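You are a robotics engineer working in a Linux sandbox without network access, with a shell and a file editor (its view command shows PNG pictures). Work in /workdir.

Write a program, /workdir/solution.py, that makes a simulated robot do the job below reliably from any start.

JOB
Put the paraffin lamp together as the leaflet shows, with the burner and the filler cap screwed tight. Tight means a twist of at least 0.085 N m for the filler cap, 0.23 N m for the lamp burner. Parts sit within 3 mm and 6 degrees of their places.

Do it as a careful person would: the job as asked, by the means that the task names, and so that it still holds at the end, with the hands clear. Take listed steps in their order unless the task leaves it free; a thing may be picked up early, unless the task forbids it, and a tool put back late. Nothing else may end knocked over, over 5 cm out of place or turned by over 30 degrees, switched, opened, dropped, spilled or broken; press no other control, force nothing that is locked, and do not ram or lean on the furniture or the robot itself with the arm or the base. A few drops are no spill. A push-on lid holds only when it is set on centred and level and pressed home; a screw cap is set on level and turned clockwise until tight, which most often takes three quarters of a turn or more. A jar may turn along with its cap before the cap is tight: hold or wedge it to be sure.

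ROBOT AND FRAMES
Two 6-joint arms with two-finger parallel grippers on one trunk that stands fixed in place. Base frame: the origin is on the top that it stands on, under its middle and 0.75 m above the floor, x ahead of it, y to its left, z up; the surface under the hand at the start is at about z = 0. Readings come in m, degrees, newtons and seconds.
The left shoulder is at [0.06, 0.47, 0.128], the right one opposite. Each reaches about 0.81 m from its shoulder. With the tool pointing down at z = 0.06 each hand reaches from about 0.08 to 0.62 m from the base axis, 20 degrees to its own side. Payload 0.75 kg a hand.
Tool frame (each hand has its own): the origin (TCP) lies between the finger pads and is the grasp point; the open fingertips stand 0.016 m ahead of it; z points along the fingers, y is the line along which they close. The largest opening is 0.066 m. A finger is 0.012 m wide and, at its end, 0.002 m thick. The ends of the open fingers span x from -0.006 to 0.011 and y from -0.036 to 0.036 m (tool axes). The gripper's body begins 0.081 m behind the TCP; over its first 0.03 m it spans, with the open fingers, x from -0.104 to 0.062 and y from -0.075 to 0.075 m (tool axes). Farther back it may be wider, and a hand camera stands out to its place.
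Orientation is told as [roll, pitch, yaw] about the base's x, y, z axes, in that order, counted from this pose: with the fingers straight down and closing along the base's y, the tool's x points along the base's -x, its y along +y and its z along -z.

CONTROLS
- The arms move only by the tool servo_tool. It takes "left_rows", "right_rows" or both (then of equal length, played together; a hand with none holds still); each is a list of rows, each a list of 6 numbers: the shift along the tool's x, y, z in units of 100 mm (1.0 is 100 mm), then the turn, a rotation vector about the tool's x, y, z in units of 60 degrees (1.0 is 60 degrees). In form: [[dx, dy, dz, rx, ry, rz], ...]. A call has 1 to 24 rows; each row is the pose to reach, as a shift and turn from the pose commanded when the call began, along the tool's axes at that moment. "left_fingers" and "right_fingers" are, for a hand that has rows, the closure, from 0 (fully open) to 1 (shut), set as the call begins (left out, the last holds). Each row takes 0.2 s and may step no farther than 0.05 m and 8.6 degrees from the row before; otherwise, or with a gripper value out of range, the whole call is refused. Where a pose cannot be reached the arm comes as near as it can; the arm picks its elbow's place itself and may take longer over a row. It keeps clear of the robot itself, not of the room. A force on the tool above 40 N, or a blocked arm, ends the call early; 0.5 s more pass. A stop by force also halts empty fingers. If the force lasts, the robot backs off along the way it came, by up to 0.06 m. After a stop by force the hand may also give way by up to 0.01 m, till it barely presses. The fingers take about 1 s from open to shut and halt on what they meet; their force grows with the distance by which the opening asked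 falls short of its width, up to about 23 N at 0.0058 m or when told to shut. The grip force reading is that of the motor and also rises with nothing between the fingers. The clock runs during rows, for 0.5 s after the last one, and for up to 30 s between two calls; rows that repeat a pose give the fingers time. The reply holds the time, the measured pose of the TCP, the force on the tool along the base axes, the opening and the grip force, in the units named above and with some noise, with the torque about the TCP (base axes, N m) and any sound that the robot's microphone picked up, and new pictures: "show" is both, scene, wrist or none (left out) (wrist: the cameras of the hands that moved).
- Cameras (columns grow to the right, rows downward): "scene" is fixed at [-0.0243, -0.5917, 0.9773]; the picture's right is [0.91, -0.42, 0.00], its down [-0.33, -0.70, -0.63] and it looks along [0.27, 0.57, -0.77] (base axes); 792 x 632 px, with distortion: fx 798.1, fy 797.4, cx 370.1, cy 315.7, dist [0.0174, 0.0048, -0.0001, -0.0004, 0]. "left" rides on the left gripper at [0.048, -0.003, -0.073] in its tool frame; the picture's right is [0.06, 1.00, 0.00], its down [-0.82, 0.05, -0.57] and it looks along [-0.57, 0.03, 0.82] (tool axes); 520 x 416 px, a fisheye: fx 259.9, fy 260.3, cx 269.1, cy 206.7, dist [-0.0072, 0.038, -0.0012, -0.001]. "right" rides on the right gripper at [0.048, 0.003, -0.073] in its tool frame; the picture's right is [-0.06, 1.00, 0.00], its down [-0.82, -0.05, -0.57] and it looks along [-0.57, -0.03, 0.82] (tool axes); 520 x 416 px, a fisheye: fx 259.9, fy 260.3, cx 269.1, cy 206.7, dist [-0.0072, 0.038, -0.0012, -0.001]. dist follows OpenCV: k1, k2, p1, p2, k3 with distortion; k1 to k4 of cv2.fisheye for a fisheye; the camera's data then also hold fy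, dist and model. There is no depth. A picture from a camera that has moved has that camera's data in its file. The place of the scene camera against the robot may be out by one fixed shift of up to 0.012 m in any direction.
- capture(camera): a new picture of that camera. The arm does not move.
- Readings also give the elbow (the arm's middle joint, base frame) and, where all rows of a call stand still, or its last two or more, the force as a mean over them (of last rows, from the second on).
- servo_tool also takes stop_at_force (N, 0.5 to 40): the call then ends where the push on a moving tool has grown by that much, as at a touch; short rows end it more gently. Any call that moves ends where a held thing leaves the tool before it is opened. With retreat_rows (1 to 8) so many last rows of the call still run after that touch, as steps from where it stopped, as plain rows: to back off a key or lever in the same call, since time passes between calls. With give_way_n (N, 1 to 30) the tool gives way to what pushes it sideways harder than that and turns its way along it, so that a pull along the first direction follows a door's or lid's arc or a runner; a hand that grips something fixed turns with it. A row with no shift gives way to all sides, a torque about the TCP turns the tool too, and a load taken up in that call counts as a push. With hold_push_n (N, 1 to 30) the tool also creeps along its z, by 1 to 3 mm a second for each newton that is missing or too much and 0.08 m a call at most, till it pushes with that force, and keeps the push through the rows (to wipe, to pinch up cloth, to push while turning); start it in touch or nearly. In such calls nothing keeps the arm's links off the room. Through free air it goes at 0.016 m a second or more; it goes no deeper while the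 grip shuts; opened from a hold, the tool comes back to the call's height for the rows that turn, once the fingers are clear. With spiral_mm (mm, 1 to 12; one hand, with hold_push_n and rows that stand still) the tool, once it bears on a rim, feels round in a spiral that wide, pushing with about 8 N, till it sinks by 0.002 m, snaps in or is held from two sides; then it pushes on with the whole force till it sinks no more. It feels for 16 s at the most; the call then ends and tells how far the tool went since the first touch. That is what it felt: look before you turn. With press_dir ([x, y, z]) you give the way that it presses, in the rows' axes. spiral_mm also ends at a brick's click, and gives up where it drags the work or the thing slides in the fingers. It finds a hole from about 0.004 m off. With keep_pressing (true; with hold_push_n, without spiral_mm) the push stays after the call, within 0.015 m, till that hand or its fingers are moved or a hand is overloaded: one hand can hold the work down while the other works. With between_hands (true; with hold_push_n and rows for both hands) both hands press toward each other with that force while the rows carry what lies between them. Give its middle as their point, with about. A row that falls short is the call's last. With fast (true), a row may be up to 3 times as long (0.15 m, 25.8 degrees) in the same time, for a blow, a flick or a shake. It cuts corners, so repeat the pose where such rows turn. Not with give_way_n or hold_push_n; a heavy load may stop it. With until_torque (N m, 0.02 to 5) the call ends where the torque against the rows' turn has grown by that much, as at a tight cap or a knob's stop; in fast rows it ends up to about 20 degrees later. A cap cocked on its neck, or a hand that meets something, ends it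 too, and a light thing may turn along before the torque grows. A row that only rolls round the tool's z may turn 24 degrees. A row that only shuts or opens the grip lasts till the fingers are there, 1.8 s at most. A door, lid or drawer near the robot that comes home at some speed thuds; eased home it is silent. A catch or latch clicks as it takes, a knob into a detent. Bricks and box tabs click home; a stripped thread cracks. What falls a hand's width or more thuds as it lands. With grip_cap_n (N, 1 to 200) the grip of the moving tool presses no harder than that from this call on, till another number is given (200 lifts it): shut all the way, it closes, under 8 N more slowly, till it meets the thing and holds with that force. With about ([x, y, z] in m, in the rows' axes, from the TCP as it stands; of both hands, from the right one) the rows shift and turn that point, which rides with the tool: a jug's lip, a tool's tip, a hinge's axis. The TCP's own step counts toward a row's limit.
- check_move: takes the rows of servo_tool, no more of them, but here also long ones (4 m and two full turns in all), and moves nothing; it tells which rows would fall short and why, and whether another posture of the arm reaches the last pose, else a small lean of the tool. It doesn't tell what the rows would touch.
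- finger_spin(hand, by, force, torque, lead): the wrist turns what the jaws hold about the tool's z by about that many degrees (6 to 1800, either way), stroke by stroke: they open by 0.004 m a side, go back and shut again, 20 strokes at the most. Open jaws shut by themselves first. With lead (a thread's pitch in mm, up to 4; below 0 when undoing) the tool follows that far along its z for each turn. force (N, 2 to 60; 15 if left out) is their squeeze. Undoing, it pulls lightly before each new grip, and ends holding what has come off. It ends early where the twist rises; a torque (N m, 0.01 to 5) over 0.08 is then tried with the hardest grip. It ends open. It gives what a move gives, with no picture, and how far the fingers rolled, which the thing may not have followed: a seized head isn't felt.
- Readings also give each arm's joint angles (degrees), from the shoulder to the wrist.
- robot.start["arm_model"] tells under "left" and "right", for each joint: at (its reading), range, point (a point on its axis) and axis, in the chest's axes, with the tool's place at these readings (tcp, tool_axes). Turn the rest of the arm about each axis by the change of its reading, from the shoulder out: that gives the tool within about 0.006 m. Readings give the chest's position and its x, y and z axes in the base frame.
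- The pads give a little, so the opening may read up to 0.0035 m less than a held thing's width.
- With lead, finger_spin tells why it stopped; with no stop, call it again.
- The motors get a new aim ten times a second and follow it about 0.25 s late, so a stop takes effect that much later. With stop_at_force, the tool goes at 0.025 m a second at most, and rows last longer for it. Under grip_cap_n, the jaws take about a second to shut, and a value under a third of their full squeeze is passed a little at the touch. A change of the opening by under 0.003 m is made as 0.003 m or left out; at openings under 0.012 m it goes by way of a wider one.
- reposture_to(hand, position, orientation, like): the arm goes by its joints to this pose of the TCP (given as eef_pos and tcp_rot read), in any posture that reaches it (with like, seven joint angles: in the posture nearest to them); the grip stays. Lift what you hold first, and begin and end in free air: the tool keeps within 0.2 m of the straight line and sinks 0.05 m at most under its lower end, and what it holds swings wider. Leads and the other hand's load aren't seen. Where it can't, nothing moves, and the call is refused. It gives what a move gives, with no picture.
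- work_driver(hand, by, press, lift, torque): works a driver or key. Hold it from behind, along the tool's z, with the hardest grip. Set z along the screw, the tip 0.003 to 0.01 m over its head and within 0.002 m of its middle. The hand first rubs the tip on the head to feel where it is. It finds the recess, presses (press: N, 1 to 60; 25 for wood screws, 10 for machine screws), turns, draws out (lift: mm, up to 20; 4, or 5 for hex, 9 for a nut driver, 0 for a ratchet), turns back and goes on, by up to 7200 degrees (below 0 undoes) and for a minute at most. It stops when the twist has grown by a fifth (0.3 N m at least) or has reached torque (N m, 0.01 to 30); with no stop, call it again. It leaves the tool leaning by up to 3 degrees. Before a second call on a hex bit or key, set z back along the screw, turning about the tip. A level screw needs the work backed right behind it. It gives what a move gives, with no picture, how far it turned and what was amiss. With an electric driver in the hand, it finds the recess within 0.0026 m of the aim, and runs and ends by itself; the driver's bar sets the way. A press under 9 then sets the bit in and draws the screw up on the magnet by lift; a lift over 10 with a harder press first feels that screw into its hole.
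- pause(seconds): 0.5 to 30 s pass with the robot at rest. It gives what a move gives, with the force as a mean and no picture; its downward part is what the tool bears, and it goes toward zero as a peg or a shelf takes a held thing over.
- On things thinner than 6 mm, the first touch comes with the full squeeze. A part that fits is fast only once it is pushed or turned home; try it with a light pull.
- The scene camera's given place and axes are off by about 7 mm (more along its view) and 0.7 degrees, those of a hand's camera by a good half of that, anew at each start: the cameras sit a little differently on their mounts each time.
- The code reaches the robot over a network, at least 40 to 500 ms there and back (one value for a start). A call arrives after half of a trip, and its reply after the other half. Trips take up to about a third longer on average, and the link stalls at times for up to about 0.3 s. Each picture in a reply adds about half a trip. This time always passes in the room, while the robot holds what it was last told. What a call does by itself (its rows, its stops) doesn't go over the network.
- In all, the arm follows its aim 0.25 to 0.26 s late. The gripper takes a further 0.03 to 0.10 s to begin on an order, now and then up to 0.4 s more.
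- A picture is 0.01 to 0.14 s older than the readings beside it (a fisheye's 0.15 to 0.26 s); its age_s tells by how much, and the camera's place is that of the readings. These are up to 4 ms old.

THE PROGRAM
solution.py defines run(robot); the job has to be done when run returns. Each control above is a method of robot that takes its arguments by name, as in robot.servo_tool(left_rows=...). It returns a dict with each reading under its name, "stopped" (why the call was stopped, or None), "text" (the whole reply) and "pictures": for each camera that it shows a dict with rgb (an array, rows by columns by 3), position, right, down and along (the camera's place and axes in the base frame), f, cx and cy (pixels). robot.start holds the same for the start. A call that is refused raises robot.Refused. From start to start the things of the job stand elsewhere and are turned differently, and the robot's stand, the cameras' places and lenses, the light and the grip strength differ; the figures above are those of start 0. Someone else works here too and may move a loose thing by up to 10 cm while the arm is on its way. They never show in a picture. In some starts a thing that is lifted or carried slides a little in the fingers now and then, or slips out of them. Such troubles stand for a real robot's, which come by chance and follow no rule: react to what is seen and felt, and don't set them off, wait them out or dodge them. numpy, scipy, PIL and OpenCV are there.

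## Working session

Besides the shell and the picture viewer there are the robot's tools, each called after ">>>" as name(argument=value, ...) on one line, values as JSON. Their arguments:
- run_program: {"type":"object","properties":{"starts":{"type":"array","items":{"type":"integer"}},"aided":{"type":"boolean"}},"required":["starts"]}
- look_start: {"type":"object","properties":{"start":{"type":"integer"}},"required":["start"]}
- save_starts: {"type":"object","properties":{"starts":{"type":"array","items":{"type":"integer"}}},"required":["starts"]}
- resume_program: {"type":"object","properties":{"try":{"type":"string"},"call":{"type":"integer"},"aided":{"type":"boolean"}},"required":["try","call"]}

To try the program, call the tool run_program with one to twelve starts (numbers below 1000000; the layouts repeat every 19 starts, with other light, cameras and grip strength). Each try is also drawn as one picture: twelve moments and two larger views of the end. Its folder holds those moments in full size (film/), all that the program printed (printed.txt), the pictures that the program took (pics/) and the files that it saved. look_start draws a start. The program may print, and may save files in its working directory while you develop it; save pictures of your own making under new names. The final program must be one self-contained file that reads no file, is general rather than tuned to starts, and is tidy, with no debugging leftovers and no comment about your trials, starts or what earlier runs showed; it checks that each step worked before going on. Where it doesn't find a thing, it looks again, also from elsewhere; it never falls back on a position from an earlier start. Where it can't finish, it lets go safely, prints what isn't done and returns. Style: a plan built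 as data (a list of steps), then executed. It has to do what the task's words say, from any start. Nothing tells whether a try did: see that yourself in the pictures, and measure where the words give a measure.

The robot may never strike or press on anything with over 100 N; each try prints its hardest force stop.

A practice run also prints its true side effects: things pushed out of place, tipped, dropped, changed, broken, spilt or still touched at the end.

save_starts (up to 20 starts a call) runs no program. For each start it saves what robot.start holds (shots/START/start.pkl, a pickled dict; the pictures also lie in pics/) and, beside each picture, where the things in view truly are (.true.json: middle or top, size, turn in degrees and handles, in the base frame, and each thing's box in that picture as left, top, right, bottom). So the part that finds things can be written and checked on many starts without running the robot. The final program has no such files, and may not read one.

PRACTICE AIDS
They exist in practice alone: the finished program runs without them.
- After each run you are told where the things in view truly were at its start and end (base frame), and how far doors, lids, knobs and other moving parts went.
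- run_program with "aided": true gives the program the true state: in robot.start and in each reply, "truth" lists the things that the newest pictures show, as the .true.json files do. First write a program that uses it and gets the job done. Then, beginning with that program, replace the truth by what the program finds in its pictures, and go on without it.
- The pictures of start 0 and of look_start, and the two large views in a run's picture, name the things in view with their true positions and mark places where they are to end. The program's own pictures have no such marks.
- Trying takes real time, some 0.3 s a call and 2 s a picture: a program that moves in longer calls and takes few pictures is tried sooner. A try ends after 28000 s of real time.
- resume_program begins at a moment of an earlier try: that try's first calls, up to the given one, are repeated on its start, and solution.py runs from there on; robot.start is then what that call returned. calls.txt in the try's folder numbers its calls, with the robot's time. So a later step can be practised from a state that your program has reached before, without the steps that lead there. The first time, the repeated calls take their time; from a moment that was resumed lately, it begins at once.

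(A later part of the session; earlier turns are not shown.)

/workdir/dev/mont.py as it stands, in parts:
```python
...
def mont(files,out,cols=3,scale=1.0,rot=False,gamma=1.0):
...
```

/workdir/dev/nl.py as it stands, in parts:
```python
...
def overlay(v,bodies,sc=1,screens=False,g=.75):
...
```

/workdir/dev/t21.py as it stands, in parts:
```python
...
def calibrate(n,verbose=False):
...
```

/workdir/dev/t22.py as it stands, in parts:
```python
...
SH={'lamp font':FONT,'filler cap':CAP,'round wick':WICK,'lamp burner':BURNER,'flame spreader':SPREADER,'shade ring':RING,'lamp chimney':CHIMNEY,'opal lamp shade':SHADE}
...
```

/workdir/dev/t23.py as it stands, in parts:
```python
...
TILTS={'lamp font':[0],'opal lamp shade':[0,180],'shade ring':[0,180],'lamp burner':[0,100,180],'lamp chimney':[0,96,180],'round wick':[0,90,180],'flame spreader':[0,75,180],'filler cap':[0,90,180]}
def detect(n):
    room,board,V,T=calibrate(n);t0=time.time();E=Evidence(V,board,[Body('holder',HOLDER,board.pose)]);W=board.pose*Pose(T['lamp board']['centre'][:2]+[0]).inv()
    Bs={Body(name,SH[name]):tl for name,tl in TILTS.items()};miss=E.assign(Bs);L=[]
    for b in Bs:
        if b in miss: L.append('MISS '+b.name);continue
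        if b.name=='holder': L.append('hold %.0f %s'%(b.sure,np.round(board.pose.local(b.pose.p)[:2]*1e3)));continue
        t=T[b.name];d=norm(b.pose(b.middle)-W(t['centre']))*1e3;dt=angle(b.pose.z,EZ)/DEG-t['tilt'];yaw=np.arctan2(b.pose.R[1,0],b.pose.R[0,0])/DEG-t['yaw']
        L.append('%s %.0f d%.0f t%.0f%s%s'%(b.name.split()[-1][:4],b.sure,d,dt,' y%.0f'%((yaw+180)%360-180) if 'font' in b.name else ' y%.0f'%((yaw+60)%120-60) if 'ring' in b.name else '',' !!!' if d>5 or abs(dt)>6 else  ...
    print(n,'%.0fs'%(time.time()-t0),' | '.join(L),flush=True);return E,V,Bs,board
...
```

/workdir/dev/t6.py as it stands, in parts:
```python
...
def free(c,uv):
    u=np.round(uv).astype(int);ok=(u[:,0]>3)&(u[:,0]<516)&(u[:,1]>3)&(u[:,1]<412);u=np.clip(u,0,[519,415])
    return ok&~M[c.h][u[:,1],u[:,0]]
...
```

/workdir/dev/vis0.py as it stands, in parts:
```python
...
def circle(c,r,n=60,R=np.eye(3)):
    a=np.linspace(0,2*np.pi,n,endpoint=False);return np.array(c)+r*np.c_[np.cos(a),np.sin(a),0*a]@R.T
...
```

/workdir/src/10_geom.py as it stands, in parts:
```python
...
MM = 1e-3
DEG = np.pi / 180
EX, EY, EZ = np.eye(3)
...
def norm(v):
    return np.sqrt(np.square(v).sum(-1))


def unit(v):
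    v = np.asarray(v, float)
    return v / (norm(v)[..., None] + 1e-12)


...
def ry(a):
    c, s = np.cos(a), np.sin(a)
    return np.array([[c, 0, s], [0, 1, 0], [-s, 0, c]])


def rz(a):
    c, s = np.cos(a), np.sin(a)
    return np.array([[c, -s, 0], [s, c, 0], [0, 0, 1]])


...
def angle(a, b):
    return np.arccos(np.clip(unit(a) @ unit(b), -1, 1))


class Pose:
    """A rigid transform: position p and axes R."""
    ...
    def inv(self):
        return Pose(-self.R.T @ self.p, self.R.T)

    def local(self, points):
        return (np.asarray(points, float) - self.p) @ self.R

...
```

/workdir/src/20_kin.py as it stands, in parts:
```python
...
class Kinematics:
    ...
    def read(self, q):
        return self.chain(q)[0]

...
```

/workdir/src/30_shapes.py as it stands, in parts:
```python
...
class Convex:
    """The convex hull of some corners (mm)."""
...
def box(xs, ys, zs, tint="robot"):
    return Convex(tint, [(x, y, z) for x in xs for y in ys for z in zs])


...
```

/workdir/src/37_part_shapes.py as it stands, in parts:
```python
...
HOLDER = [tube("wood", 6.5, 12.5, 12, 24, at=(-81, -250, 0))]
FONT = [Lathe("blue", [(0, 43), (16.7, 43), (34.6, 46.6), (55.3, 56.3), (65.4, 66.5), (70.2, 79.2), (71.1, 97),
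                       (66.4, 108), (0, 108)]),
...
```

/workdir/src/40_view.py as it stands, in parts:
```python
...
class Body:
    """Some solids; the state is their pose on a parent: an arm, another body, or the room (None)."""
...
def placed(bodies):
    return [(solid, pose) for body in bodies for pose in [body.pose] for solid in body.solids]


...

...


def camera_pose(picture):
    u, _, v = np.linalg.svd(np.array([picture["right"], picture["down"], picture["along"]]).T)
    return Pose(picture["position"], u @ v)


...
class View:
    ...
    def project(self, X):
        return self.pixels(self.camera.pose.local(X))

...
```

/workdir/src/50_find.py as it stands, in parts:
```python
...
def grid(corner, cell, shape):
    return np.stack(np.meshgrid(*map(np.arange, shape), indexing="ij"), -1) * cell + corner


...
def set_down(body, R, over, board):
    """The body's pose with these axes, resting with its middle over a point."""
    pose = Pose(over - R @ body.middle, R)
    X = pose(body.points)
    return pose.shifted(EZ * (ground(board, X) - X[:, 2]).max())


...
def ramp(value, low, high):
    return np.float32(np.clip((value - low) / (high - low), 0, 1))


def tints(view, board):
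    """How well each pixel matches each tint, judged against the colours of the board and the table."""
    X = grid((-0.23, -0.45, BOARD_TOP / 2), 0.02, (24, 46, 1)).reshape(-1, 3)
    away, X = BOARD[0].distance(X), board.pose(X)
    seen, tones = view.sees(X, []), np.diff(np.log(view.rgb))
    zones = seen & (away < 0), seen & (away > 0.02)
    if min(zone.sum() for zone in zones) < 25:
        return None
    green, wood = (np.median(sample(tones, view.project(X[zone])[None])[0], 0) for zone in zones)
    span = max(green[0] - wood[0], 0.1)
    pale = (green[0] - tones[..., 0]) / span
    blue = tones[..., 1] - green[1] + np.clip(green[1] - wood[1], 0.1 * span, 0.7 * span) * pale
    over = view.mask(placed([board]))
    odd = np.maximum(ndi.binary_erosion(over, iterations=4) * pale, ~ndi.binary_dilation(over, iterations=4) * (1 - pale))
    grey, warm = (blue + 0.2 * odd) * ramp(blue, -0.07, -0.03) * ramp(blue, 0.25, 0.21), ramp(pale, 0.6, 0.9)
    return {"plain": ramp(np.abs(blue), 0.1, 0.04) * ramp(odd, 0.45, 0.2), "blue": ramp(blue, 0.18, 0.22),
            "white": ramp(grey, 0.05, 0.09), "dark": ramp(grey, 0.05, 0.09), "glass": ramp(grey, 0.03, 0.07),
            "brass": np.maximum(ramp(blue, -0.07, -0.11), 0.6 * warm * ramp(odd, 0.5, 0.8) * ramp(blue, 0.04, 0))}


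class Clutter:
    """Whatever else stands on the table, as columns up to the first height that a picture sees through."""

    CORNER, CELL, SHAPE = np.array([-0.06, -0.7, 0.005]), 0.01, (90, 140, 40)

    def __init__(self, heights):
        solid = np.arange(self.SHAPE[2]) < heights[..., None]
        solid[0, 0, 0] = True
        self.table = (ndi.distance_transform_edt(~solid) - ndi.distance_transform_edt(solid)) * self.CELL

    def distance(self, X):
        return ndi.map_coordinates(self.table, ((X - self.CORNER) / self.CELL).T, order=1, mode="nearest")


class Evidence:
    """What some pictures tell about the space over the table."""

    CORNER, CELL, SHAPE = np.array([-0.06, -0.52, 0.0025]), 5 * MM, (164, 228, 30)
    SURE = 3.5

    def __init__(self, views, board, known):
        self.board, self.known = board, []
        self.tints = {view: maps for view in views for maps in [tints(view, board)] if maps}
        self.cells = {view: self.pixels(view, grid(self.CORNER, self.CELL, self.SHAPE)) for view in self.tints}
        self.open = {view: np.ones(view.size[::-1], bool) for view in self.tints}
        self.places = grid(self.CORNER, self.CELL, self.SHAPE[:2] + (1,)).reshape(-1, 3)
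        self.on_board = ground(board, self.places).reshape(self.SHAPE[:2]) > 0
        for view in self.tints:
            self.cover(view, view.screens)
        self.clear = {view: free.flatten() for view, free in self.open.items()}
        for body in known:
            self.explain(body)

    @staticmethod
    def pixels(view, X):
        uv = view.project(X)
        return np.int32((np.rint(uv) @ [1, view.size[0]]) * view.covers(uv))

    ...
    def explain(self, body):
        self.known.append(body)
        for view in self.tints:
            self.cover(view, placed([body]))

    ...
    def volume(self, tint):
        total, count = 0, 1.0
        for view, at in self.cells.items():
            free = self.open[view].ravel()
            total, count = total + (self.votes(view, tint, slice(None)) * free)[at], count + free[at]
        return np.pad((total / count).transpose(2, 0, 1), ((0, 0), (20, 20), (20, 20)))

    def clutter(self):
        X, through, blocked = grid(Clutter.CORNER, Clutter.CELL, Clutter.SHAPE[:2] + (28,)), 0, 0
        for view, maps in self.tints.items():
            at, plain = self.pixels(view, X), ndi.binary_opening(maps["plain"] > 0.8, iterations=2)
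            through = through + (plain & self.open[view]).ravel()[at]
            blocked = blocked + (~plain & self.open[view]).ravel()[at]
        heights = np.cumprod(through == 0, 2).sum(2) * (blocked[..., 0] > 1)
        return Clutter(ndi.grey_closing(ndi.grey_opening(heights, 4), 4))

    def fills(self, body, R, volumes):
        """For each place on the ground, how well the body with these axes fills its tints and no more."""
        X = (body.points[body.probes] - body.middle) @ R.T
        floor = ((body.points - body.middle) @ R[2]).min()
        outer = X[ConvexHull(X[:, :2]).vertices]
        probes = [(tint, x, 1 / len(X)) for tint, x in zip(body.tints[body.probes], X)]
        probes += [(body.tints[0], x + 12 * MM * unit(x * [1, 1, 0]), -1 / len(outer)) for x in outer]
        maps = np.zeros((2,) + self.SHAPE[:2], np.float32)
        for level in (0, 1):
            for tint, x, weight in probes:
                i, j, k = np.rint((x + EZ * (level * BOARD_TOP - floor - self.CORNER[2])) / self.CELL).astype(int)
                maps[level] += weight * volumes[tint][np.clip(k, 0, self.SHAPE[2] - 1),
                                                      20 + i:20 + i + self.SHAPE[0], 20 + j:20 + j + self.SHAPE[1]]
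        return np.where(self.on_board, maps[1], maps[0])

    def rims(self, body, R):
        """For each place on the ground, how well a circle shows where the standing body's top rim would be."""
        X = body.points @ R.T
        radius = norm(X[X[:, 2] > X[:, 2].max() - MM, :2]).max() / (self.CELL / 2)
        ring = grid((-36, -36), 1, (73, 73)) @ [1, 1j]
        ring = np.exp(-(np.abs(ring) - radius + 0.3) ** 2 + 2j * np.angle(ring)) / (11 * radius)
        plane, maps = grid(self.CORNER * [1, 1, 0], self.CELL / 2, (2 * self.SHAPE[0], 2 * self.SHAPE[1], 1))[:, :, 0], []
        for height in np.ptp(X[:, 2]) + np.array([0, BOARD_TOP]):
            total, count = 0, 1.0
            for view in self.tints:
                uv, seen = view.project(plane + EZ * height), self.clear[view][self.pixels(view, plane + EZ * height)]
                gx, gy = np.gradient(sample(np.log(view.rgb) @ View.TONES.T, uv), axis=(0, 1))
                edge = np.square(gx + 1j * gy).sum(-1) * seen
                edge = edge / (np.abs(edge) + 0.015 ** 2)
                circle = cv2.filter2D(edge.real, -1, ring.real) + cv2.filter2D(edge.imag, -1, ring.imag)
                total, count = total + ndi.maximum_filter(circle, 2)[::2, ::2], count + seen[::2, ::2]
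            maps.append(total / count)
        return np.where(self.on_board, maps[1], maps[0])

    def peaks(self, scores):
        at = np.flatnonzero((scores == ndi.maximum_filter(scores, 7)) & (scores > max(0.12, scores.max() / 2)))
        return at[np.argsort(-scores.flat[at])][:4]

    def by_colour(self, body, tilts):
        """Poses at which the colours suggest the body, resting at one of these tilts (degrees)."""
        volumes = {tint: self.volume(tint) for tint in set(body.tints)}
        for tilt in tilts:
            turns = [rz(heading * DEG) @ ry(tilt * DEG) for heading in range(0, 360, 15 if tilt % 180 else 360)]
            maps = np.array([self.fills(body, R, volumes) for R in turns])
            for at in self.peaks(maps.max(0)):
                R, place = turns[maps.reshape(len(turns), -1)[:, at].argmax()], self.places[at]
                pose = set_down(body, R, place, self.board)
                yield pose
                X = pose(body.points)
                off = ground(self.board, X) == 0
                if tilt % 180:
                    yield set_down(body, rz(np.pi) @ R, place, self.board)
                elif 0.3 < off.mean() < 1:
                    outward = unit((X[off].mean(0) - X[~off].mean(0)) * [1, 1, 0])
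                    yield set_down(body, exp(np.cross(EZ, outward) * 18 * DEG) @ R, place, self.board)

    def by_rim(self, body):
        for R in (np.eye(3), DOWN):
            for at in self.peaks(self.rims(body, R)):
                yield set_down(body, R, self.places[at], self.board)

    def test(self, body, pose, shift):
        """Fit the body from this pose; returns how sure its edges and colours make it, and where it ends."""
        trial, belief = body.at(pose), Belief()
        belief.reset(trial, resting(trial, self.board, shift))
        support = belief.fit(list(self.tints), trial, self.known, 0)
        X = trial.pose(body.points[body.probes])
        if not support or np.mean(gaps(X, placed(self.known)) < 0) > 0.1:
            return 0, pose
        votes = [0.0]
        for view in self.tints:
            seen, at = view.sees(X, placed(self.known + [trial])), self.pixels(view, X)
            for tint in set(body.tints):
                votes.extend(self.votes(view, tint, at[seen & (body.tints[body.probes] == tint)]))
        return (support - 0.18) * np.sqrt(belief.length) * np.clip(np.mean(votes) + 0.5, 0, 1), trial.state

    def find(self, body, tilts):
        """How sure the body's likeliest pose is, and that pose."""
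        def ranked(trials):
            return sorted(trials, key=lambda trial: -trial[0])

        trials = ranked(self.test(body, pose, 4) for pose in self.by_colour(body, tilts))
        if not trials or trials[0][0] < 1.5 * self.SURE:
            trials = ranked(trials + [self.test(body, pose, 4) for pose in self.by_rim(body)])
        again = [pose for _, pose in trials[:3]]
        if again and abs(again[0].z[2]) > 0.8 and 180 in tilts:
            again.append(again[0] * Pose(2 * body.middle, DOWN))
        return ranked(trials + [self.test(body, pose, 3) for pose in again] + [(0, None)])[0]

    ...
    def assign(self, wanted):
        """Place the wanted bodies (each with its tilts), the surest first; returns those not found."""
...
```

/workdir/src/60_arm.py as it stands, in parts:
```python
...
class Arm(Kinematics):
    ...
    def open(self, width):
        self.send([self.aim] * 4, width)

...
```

```bash
cd /workdir && python3 - <<'E'
s=open('src/50_find.py').read()
s=s.replace("any(clearance(X, placed([other])) < -3 * MM for other in self.known)","np.mean(gaps(X, placed(self.known)) < 0) > 0.1")
open('src/50_find.py','w').write(s)
s=open('src/40_view.py').read()
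a=s.index('def clearance');b=s.index('def camera_pose')
s=s[:a]+'''def gaps(X, solids):
    """How far each point is from the nearest of some placed solids."""
    return np.min([np.ones(len(X))] + [solid.distance(pose.local(X)) for solid, pose in solids], 0)


'''+s[b:]
open('src/40_view.py','w').write(s)
E
cat > dev/t26.py <<'E'
from t23 import *
name=sys.argv[1];P=[]
for n in map(int,sys.argv[2:]):
    E,V,Bs,board=detect(n);room,board,V,T=calibrate(n);W=board.pose*Pose(T['lamp board']['centre'][:2]+[0]).inv()
    E=Evidence(V,board,[Body('holder',HOLDER,board.pose)]+[b for b in Bs if b.name!=name and b.state is not None]);b=Body(name,SH[name]);t=T[name];c=W(t['centre'])
    for k,g in (('col',E.by_colour(b,TILTS[name])),('rim',E.by_rim(b))):
        for pose in g:
            d=norm(pose(b.middle)-c)*1e3
            if d<60: print(' guess',k,pose(b.middle)*1e3,round(angle(pose.z,EZ)/DEG),'d',round(d),E.test(b,pose,4)[0])
    R=rz(t['yaw']*DEG)@ry(t['tilt']*DEG);pose=set_down(b,R,c,board);print('true',E.test(b,pose,4)[0])
    i,j=np.rint((c-E.CORNER)/E.CELL).astype(int)[:2]
    if t['tilt']%180<5: m=E.rims(b,R);print(m[i-3:i+4,j-3:j+4],m.max())
E
export OMP_NUM_THREADS=1; (python3 dev/t26.py 'lamp chimney' 4 > tmp/o1.txt 2>&1 &  python3 dev/t26.py 'lamp chimney' 5 > tmp/o2.txt 2>&1; wait); cat tmp/o1.txt tmp/o2.txt
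```

```text
4 63s font 17 d2 t0 y-0 | shad 16 d1 t0 | ring 25 d2 t1 y-0 | burn 13 d1 t1 | MISS lamp chimney | wick 11 d1 t0 | spre 4 d2 t0 | cap 5 d2 t-0
 guess col [215. 365.  79.] 180 d 11 1.7132410677282344
 guess col [210. 320.  79.] 180 d 51 -1.3435061142482283
true 7.090321813694882
[[ 0.01  0.06  0.06 -0.01  0.    0.03  0.03]
 [-0.01  0.04  0.07  0.07  0.02  0.04  0.03]
 [-0.03  0.01  0.13  0.25  0.17  0.02 -0.05]
 [-0.04  0.02  0.17  0.33  0.29  0.03 -0.07]
 [-0.07  0.03  0.15  0.28  0.24  0.06 -0.01]
 [-0.04  0.07  0.1   0.17  0.13  0.04 -0.01]
 [ 0.04  0.08  0.08  0.05  0.02 -0.02 -0.04]] 0.515575647354126
5 46s font 20 d2 t0 y0 | shad 19 d1 t1 | ring 24 d2 t1 y1 | burn 13 d1 t0 | MISS lamp chimney | wick 10 d2 t1 | spre 10 d1 t0 | cap 8 d1 t0
 guess col [590.     5.    26.69] 96 d 18 -1.7194208695696036
 guess col [590.     5.    26.69] 96 d 18 -1.0184633572042179
 guess col [585.    35.    26.69] 96 d 32 -3.345113380933917
 guess col [585.    35.    26.69] 96 d 32 -3.074144614413052
 guess col [570.    10.    26.69] 96 d 36 0.5387191953188302
 guess col [570.    10.    26.69] 96 d 36 0.9277869579461442
 guess col [620.  40.  67.] 180 d 52 -1.8146967891505266
 guess col [600.  15.  67.] 180 d 42 -2.1319419678141394
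true -2.0043203718289426
```

```bash
cd /workdir && python3 - <<'E'
s=open('src/50_find.py').read()
s=s.replace('"glass": ramp(grey, 0.03, 0.07),','"glass": ramp(grey, 0.03, 0.07) * ramp(grey, 0.22, 0.16),')
s=s.replace("self.clear[view][self.pixels(view, plane + EZ * height)]","self.open[view].ravel()[self.pixels(view, plane + EZ * height)]").replace("        self.clear = {view: free.flatten() for view, free in self.open.items()}\n","")
s=s.replace("            maps.append(total / count)","            maps.append(total / np.maximum(count, 4))")
s=s.replace("(scores > max(0.12, scores.max() / 2))","(scores > max(0.1, scores.max() / 2))").replace("[np.argsort(-scores.flat[at])][:4]","[np.argsort(-scores.flat[at])][:5]")
s=s.replace("trials = ranked(self.test(body, pose, 4) for","shift = 6 if body.tints[0] == \"glass\" else 4\n        trials = ranked(self.test(body, pose, shift) for")
open('src/50_find.py','w').write(s)
E
export OMP_NUM_THREADS=1; (python3 dev/t23.py 0 1 2 3 4 5 6 7 8 9 > tmp/o1.txt 2>&1 &  python3 dev/t23.py 10 11 12 13 14 15 16 17 18 > tmp/o2.txt 2>&1; wait); cat tmp/o1.txt tmp/o2.txt
```

```text
0 17s font 26 d1 t0 y-0 | shad 21 d1 t0 | ring 27 d1 t1 y0 | burn 18 d1 t1 | chim 11 d2 t0 | wick 13 d1 t0 | spre 11 d2 t0 | cap 12 d2 t0
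1 15s font 20 d2 t0 y-0 | shad 21 d2 t1 | ring 23 d2 t1 y0 | burn 15 d2 t0 | chim 11 d2 t1 | wick 12 d2 t0 | spre 8 d2 t0 | cap 8 d1 t0
2 14s font 21 d2 t0 y-0 | shad 19 d1 t0 | ring 28 d2 t1 y0 | burn 13 d3 t-1 | chim 7 d2 t-1 | wick 11 d3 t0 | spre 10 d1 t0 | cap 6 d2 t0
3 18s font 19 d2 t0 y1 | shad 16 d1 t0 | ring 21 d2 t0 y0 | burn 12 d1 t-2 | chim 9 d2 t1 | wick 7 d2 t1 | spre 10 d1 t0 | cap 7 d1 t0
4 39s font 17 d2 t0 y-0 | shad 16 d1 t0 | ring 25 d2 t1 y-0 | burn 13 d1 t1 | chim 7 d2 t0 | wick 11 d1 t0 | spre 4 d2 t0 | cap 5 d2 t-0
5 42s font 20 d2 t0 y0 | shad 19 d1 t1 | ring 24 d2 t1 y1 | burn 13 d1 t0 | MISS lamp chimney | wick 10 d2 t1 | spre 10 d1 t0 | cap 8 d1 t0
6 16s font 14 d3 t0 y-1 | shad 22 d1 t1 | ring 22 d2 t1 y0 | burn 12 d2 t0 | chim 8 d1 t0 | wick 7 d1 t0 | spre 7 d2 t0 | cap 8 d3 t0
7 43s font 23 d2 t1 y1 | shad 17 d2 t0 | ring 27 d3 t0 y1 | burn 19 d2 t1 | chim 8 d3 t1 | wick 7 d2 t1 | spre 4 d4 t-13 !!! | cap 11 d2 t3
8 18s font 16 d2 t0 y1 | shad 17 d2 t0 | ring 24 d1 t0 y1 | burn 13 d2 t2 | chim 8 d3 t1 | wick 9 d1 t1 | spre 8 d2 t0 | cap 8 d2 t0
9 42s font 19 d3 t0 y-0 | shad 18 d0 t0 | ring 22 d2 t1 y0 | burn 14 d1 t2 | chim 9 d2 t0 | wick 6 d3 t1 | spre 10 d1 t0 | cap 4 d3 t0
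10 18s font 17 d2 t1 y-0 | shad 11 d1 t0 | ring 25 d1 t0 y-0 | burn 13 d3 t-1 | chim 5 d3 t-0 | wick 10 d5 t0 | spre 8 d3 t0 | cap 8 d4 t6
11 17s font 22 d2 t0 y1 | shad 20 d2 t0 | ring 27 d1 t1 y-0 | burn 14 d1 t1 | chim 8 d3 t0 | wick 10 d2 t0 | spre 6 d1 t0 | cap 9 d3 t0
12 25s font 15 d6 t0 y-0 !!! | shad 17 d2 t0 | ring 23 d3 t1 y0 | burn 13 d4 t1 | chim 8 d2 t0 | wick 11 d1 t4 | spre 6 d1 t0 | cap 7 d2 t0
13 21s font 19 d1 t1 y1 | shad 16 d1 t0 | ring 18 d4 t1 y2 | burn 14 d2 t1 | chim 11 d3 t0 | wick 12 d4 t0 | spre 8 d6 t1 !!! | cap 10 d2 t0
14 16s font 18 d2 t0 y0 | shad 12 d1 t0 | ring 21 d1 t1 y0 | burn 15 d1 t1 | chim 10 d2 t1 | wick 8 d3 t0 | spre 7 d1 t0 | cap 7 d2 t1
15 18s font 22 d2 t1 y0 | shad 17 d2 t0 | ring 29 d1 t0 y1 | burn 16 d2 t1 | chim 8 d1 t0 | wick 12 d1 t0 | spre 10 d2 t0 | cap 12 d2 t0
16 16s font 14 d2 t1 y-0 | shad 18 d2 t0 | ring 24 d2 t1 y1 | burn 15 d2 t0 | chim 7 d1 t1 | wick 8 d3 t-2 | spre 7 d1 t0 | cap 10 d1 t0
17 59s font 16 d2 t0 y-1 | shad 21 d1 t0 | ring 23 d1 t-0 y-2 | burn 15 d2 t1 | chim 5 d2 t0 | wick 11 d1 t0 | spre 7 d4 t2 | cap 5 d1 t-0
18 20s font 24 d2 t0 y1 | shad 18 d3 t0 | ring 28 d2 t1 y0 | burn 14 d3 t1 | chim 11 d2 t0 | wick 9 d2 t0 | spre 9 d2 t0 | cap 10 d3 t0
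```

```bash
cd /workdir && cat > dev/t27.py <<'E'
from t23 import *
P=[]
for n in map(int,sys.argv[1:]):
    room,board,V,T=calibrate(n);E=Evidence(V,board,[]);t=time.time();C=E.clutter();print(time.time()-t)
    h=(C.table<0).sum(2);im=cv2.applyColorMap(np.uint8(h*9),cv2.COLORMAP_JET);im=cv2.resize(im,None,fx=4,fy=4,interpolation=cv2.INTER_NEAREST)
    for k,t in T.items():
        c=(np.array(t['centre'])-C.CORNER)/C.CELL*4+2;cv2.circle(im,(int(c[1]),int(c[0])),3,(255,255,255),-1)
        if n==5 and 'lamp' not in k or 'leaf' in k: print(k,t['centre'],t['size'],t['yaw'])
    P.append(im[::-1,::-1].copy())
mont(P,'/workdir/tmp/a.png',3)
E
python3 dev/t27.py 0 2 5 10 15 17 && echo ok
```

```text
0.39965367317199707
paraffin lamp leaflet [0.621, 0.318, 0.133] [0.42, 0.193, 0.265] -87.0
0.3933858871459961
paraffin lamp leaflet [0.617, 0.305, 0.133] [0.42, 0.193, 0.265] -87.0
0.3807799816131592
round wick [0.22, 0.358, 0.039] [0.03, 0.03, 0.053] 59.0
flame spreader [0.431, -0.139, 0.03] [0.024, 0.024, 0.035] -174.0
shade ring [0.389, -0.294, 0.026] [0.141, 0.141, 0.028] -177.0
filler cap [0.206, 0.305, 0.019] [0.025, 0.025, 0.014] -109.0
paraffin lamp leaflet [0.622, 0.28, 0.133] [0.42, 0.193, 0.265] -90.0Traceback (most recent call last):
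  File "/workdir/dev/t27.py", line 8, in <module>
    if n==5 and 'lamp' not in k or 'leaf' in k: print(k,t['centre'],t['size'],t['yaw'])
                                                                    ~^^^^^^^^
KeyError: 'size'
```

```bash
cd /workdir && sed -i "s/if n==5 and 'lamp' not in k or 'leaf' in k: print(k,t\['centre'\],t\['size'\],t\['yaw'\])/if k not in SH and 'board' not in k: print(k,t['centre'],t.get('size'),t.get('yaw'))/" dev/t27.py && python3 dev/t27.py 0 2 5 10 15 17 && echo ok
```

```text
0.3895399570465088
khaki shorts [0.341, -0.424, 0.034] None None
paraffin lamp leaflet [0.621, 0.318, 0.133] [0.42, 0.193, 0.265] -87.0
0.37792444229125977
paraffin lamp leaflet [0.617, 0.305, 0.133] [0.42, 0.193, 0.265] -87.0
khaki shorts [0.341, -0.474, 0.034] None None
0.3695998191833496
paraffin lamp leaflet [0.622, 0.28, 0.133] [0.42, 0.193, 0.265] -90.0
khaki shorts [0.341, -0.473, 0.034] None None
0.3707451820373535
khaki shorts [0.341, -0.424, 0.034] None None
paraffin lamp leaflet [0.599, 0.375, 0.133] [0.42, 0.193, 0.265] -86.0
0.3896632194519043
khaki shorts [0.341, -0.424, 0.034] None None
paraffin lamp leaflet [0.608, 0.35, 0.133] [0.42, 0.193, 0.265] -83.0
0.3969235420227051
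khaki shorts [0.341, -0.424, 0.034] None None
paraffin lamp leaflet [0.609, 0.389, 0.133] [0.42, 0.193, 0.265] -83.0
ok
```

View /workdir/tmp/a.png

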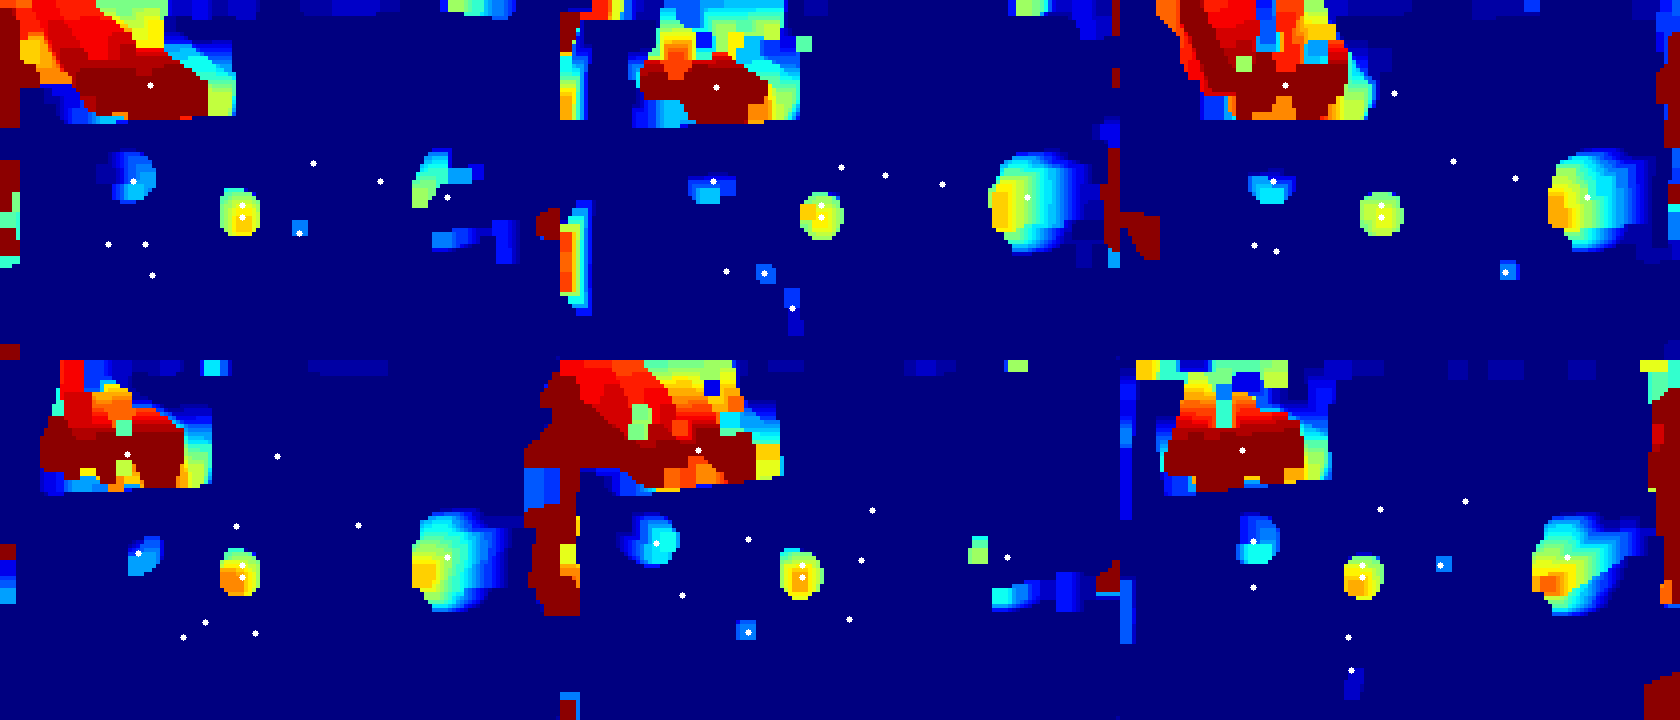

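```bash
cd /workdir && python3 - <<'E'
s=open('src/50_find.py').read()
a=s.index('class Clutter');b=s.index('class Evidence')
s=s[:a]+'''class Clutter:
    """Whatever else stands on the table: the cells of space through which no picture sees table or board."""

    CORNER, CELL, SHAPE = np.array([-0.06, -0.7, 0.005]), 0.01, (90, 140, 40)

    def __init__(self, solid):
        self.tall = solid[..., 22:].any(2)
        solid[0, 0, 0] = True
        self.table = (ndi.distance_transform_edt(~solid) - ndi.distance_transform_edt(solid)) * self.CELL

    def distance(self, X):
        return ndi.map_coordinates(self.table, ((X - self.CORNER) / self.CELL).T, order=1, mode="nearest")

    def towers(self, X):
        """At which places it is taller than any part."""
        return ndi.map_coordinates(self.tall, ((X - self.CORNER) / self.CELL).T[:2], order=0, mode="nearest")


'''+s[b:]
a=s.index('    def clutter');b=s.index('    def fills')
s=s[:a]+'''    def clutter(self):
        X, through, blocked = grid(Clutter.CORNER, Clutter.CELL, Clutter.SHAPE), 0, 0
        for view, maps in self.tints.items():
            at, plain = self.pixels(view, X), ndi.binary_opening(maps["plain"] > 0.8, iterations=3)
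            through = through + (plain & self.open[view]).ravel()[at]
            blocked = blocked + (~plain & self.open[view]).ravel()[at]
        solid = ndi.grey_opening((through == 0) & (blocked > 1) & (X[..., 2] < 0.28), (3, 3, 2))
        groups = ndi.label(solid)[0]
        return Clutter(solid & np.isin(groups, groups[..., 0]))

'''+s[b:]
s=s.replace(' * ramp(grey, 0.22, 0.16),',',')
s=s.replace("np.pad((total / count).transpose(2, 0, 1),","np.pad((total / count).transpose(2, 0, 1) * self.low,")
s=s.replace('''            self.explain(body)

    @static''','''            self.explain(body)
        self.low = ~self.clutter().towers(self.places).reshape(self.SHAPE[:2])

    @static''')
open('src/50_find.py','w').write(s)
s=open('dev/t27.py').read()
s=s.replace("h=(C.table<0).sum(2)","h=((C.table<0)*np.arange(1,41)).max(2)")
open('dev/t27.py','w').write(s)
E
python3 dev/t27.py 0 2 5 10 15 17 >/dev/null && echo ok
```

```text
ok
```

View /workdir/tmp/a.png

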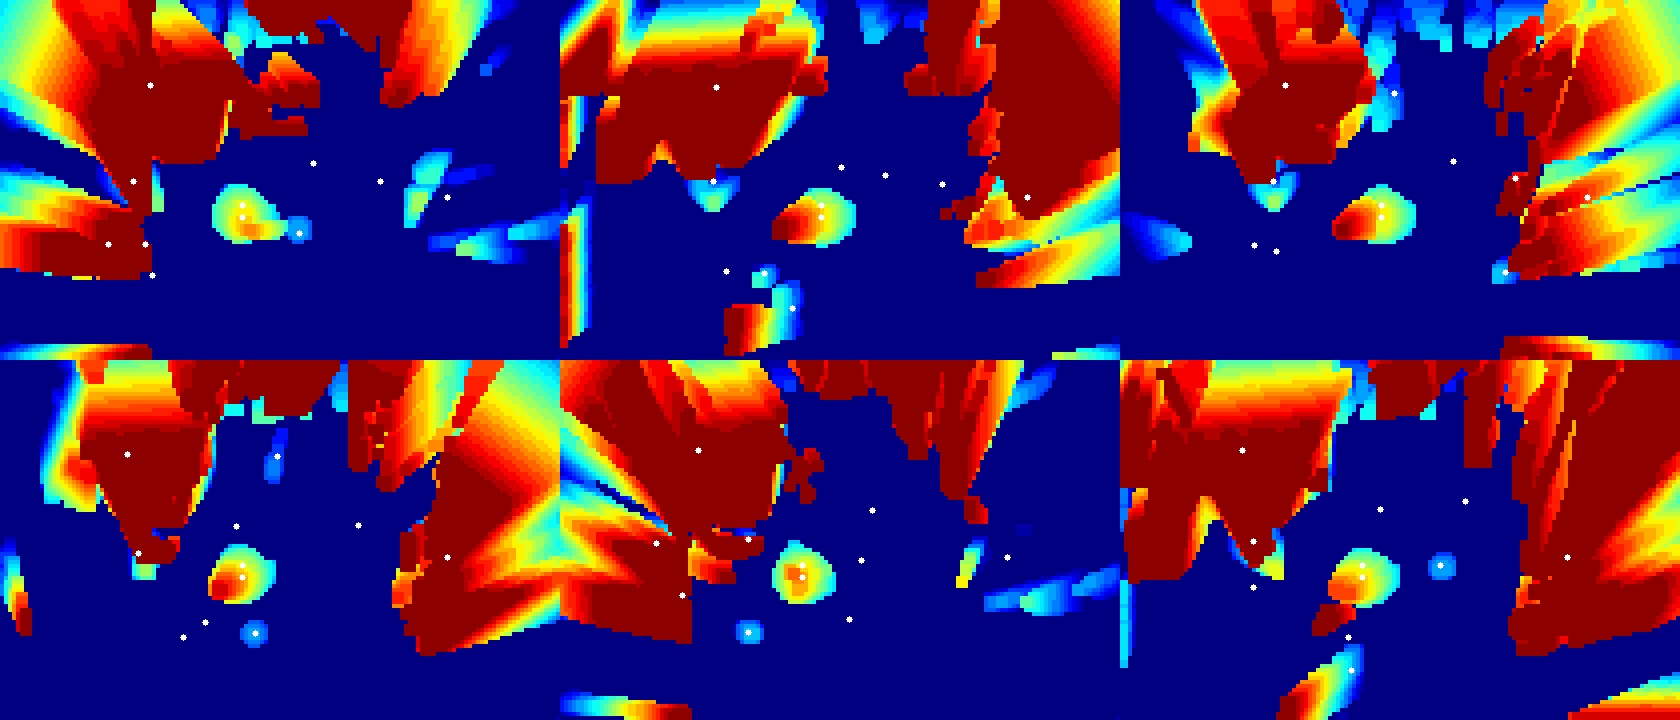

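```bash
cd /workdir && cat > dev/t28.py <<'E'
from t23 import *
def leaf(run=134,h=265,x0=-96.5,t=2):
    n=unit([h,0,-run])*t
    return [Convex('white',[np.array([x,y,z])+k*n for x,z in ((x0,1),(x0+run,h)) for y in (-210,210) for k in (0,1)])]
if __name__=='__main__':
  P=[]
  for n in map(int,sys.argv[1:]):
    room,board,V,T=calibrate(n);W=board.pose*Pose(T['lamp board']['centre'][:2]+[0]).inv();t=T['paraffin lamp leaflet']
    pose=W*Pose(t['centre'][:2]+[0],rz((t['yaw']+90)*DEG));b=Body('leaflet',leaf(),pose)
    for v in (V[1],V[6]):
        im=overlay(v,[b],2);c=v.project(pose([0,0,.1]))*2
        if v.fisheye: c=v.size*2-c
        P.append(cv2.getRectSubPix(im,(560,520),tuple(map(float,c))))
  mont(P,'/workdir/tmp/a.png',3)
E
python3 dev/t28.py 0 5 12 && echo ok
```

```text
ok
```

View /workdir/tmp/a.png

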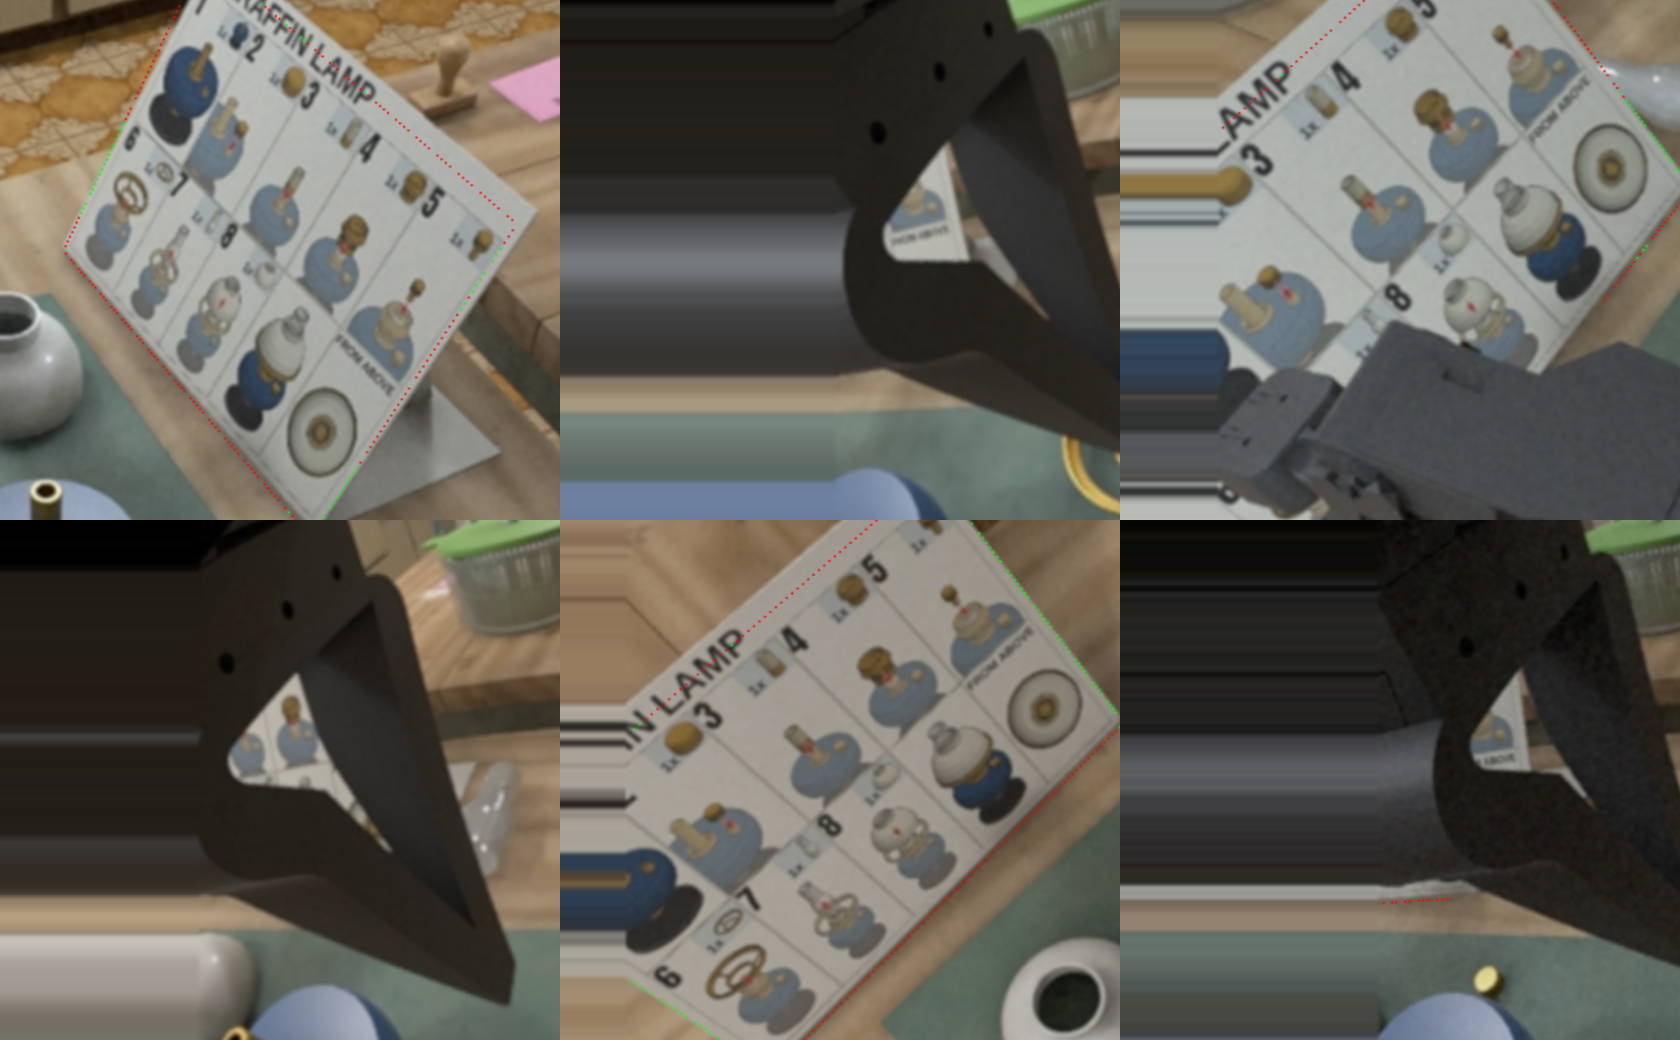

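```bash
cd /workdir && python3 - <<'E'
s=open('src/37_part_shapes.py').read()
s=s.replace('FONT = [','''LEAFLET = [Convex("white", [(x + back, y, z) for x, z in ((-92, 5), (90, 265)) for y in (-210, 210) for back in (0, 3)]),
           box((-96, 96), (-210, 210), (0, 4), "white")]
FONT = [''',1)
open('src/37_part_shapes.py','w').write(s)
s=open('src/50_find.py').read()
a=s.index('class Clutter');b=s.index('class Evidence')
s=s[:a]+'''class Clutter:
    """Whatever else lies on the table, as low columns up to the first height that a picture sees through."""

    CORNER, CELL, SHAPE = np.array([-0.06, -0.7, 0.005]), 0.01, (90, 140, 9)
    middle, size = np.array([0.4, 0, 0]), 0.9

    def __init__(self, heights):
        solid = np.arange(30) < heights[..., None]
        solid[0, 0, 0] = True
        self.table = (ndi.distance_transform_edt(~solid) - ndi.distance_transform_edt(solid)) * self.CELL

    def distance(self, X):
        return ndi.map_coordinates(self.table, ((X - self.CORNER) / self.CELL).T, order=1, mode="nearest")


'''+s[b:]
a=s.index('        solid = ndi.grey_opening((through');b=s.index('    def fills')
s=s[:a]+'''        return Clutter(ndi.grey_opening(np.cumprod(through == 0, 2).sum(2) * (blocked[..., 0] > 1), 5))

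'''+s[b:]
s=s.replace(' * self.low,',',').replace('''        self.low = ~self.clutter().towers(self.places).reshape(self.SHAPE[:2])
''','')
s=s.replace("((0, 0), (20, 20), (20, 20)))","((0, 1), (50, 50), (50, 50)))")
s=s.replace('''volumes[tint][np.clip(k, 0, self.SHAPE[2] - 1),
                                                      20 + i:20 + i + self.SHAPE[0], 20 + j:20 + j + self.SHAPE[1]]''','''volumes[tint][np.clip(k, 0, self.SHAPE[2]),
                                                      50 + i:50 + i + self.SHAPE[0], 50 + j:50 + j + self.SHAPE[1]]''')
s=s.replace("turns = [rz(heading * DEG) @ ry(tilt * DEG) for heading in range(0, 360, 15 if tilt % 180 else 360)]","step = 360 if tilt % 180 == 0 and isinstance(body.solids[0], Lathe) else 15\n            turns = [rz(heading * DEG) @ ry(tilt * DEG) for heading in range(0, 360, step)]")
s=s.replace('''shift = 6 if body.tints[0] == "glass" else 4''','''shift = np.clip(body.solids[0].size / MM / 13, 4, 15)''')
open('src/50_find.py','w').write(s)
s=open('dev/t23.py').read()
s=s.replace("Bs={Body","lf=Body('leaflet',LEAFLET);E.assign({lf:[0]});t=T['paraffin lamp leaflet'];print('leaf',lf.state and (round(lf.sure),(lf.pose.p-W(t['centre']))[:2]*1e3,round(np.arctan2(lf.pose.R[1,0],lf.pose.R[0,0])/DEG-90-t['yaw'])),end=' ');Bs={Body",1)
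open('dev/t23.py','w').write(s)
E
export OMP_NUM_THREADS=1; (python3 dev/t23.py 0 1 2 3 4 5 6 7 8 9 > tmp/o1.txt 2>&1 &  python3 dev/t23.py 10 11 12 13 14 15 16 17 18 > tmp/o2.txt 2>&1; wait); cat tmp/o1.txt tmp/o2.txt
```

```text
leaf (12, array([-3.1 ,  7.38]), 1) 0 22s font 26 d1 t0 y-0 | shad 21 d1 t0 | ring 27 d1 t1 y0 | burn 18 d1 t1 | chim 11 d2 t0 | wick 13 d1 t0 | spre 11 d2 t0 | cap 12 d2 t0
leaf (5, array([ 1.73, -5.59]), -2) 1 26s font 20 d2 t0 y0 | shad 22 d2 t1 | ring 23 d2 t1 y0 | burn 15 d2 t0 | chim 11 d2 t1 | wick 12 d2 t0 | spre 8 d2 t0 | cap 8 d1 t0
leaf (13, array([ 8.31, -5.02]), -1) 2 22s font 21 d2 t0 y-0 | shad 19 d1 t1 | ring 27 d2 t1 y0 | burn 13 d3 t-1 | chim 11 d2 t-1 | wick 11 d3 t0 | spre 10 d1 t0 | cap 6 d2 t0
leaf (7, array([ 5.74, -6.09]), -1) 3 28s font 19 d2 t0 y1 | shad 16 d1 t0 | ring 21 d2 t0 y0 | burn 12 d1 t-2 | chim 9 d2 t1 | wick 7 d2 t1 | spre 10 d1 t0 | cap 7 d1 t0
leaf (12, array([ 4.66, -6.43]), 0) 4 47s font 17 d2 t0 y-0 | shad 16 d1 t0 | ring 24 d2 t1 y-0 | burn 13 d1 t1 | chim 7 d2 t0 | wick 11 d1 t0 | spre 4 d2 t0 | cap 5 d2 t-0
leaf (12, array([-2.34, -5.83]), 1) 5 54s font 20 d2 t0 y0 | shad 19 d1 t1 | ring 24 d2 t1 y1 | burn 13 d1 t0 | MISS lamp chimney | wick 10 d2 t1 | spre 10 d1 t0 | cap 8 d1 t0
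leaf (9, array([-2.04, 10.43]), -1) 6 24s font 14 d3 t0 y-1 | shad 22 d1 t1 | ring 21 d2 t1 y0 | burn 12 d2 t0 | chim 8 d1 t0 | wick 7 d1 t0 | spre 7 d2 t0 | cap 8 d3 t0
leaf None 7 46s font 23 d2 t1 y1 | shad 17 d2 t0 | ring 27 d3 t0 y1 | burn 19 d2 t1 | chim 8 d3 t1 | wick 7 d2 t1 | spre 4 d4 t-13 !!! | cap 11 d2 t3
leaf (4, array([ 2.05, 27.12]), 0) 8 23s font 16 d2 t0 y1 | shad 18 d2 t0 | ring 24 d1 t0 y1 | burn 13 d2 t2 | chim 8 d3 t1 | wick 9 d1 t1 | spre 8 d2 t0 | cap 8 d2 t0
leaf (15, array([-2.22, -7.37]), 0) 9 39s font 19 d3 t0 y-0 | shad 18 d0 t0 | ring 22 d3 t2 y0 | burn 14 d1 t2 | chim 9 d2 t0 | wick 6 d3 t1 | spre 10 d1 t0 | cap 4 d3 t0
leaf (10, array([ 1.59, -2.88]), -1) 10 23s font 17 d2 t1 y-0 | shad 11 d1 t0 | ring 25 d1 t0 y-0 | burn 13 d3 t-1 | chim 9 d3 t-0 | wick 10 d5 t0 | spre 8 d3 t0 | cap 8 d4 t6
leaf (9, array([-2.17,  8.21]), 1) 11 26s font 22 d2 t0 y1 | shad 21 d2 t0 | ring 27 d1 t1 y-0 | burn 14 d1 t1 | chim 9 d3 t0 | wick 10 d2 t0 | spre 6 d1 t0 | cap 9 d3 t0
leaf (18, array([-2.68, -4.56]), 0) 12 34s font 16 d6 t0 y-1 !!! | shad 17 d2 t0 | ring 23 d3 t1 y-0 | burn 13 d4 t1 | chim 8 d2 t0 | wick 11 d1 t4 | spre 6 d1 t0 | cap 7 d2 t0
leaf (11, array([-3.85,  2.65]), 0) 13 28s font 19 d1 t1 y1 | shad 16 d1 t0 | ring 18 d4 t1 y2 | burn 14 d2 t1 | chim 11 d3 t0 | wick 12 d4 t0 | spre 8 d6 t1 !!! | cap 10 d2 t0
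leaf (7, array([ 4.93, -6.4 ]), -3) 14 21s font 18 d2 t0 y0 | shad 12 d1 t0 | ring 21 d1 t1 y1 | burn 15 d1 t1 | chim 9 d2 t1 | wick 8 d3 t0 | spre 7 d1 t0 | cap 7 d2 t1
leaf (13, array([-4.5 ,  3.27]), 0) 15 23s font 22 d2 t1 y0 | shad 17 d2 t0 | ring 28 d1 t0 y1 | burn 16 d2 t1 | chim 8 d1 t0 | wick 12 d1 t0 | spre 10 d2 t0 | cap 12 d2 t0
leaf (7, array([ 3.66, -7.5 ]), -2) 16 26s font 15 d2 t1 y-0 | shad 18 d2 t0 | ring 24 d2 t1 y1 | burn 15 d2 t0 | chim 7 d1 t1 | wick 8 d3 t-2 | spre 7 d1 t0 | cap 10 d1 t0
leaf (13, array([-4.15, -0.64]), -1) 17 46s font 16 d2 t0 y-1 | shad 21 d1 t0 | ring 23 d1 t-0 y-2 | burn 15 d2 t1 | chim 6 d2 t0 | wick 11 d1 t0 | spre 7 d4 t2 | cap 5 d1 t-0
leaf (9, array([ 1.46, -3.78]), 0) 18 20s font 24 d2 t0 y1 | shad 18 d3 t0 | ring 29 d2 t0 y0 | burn 14 d3 t1 | chim 11 d2 t0 | wick 9 d2 t0 | spre 9 d2 t0 | cap 10 d3 t0
```

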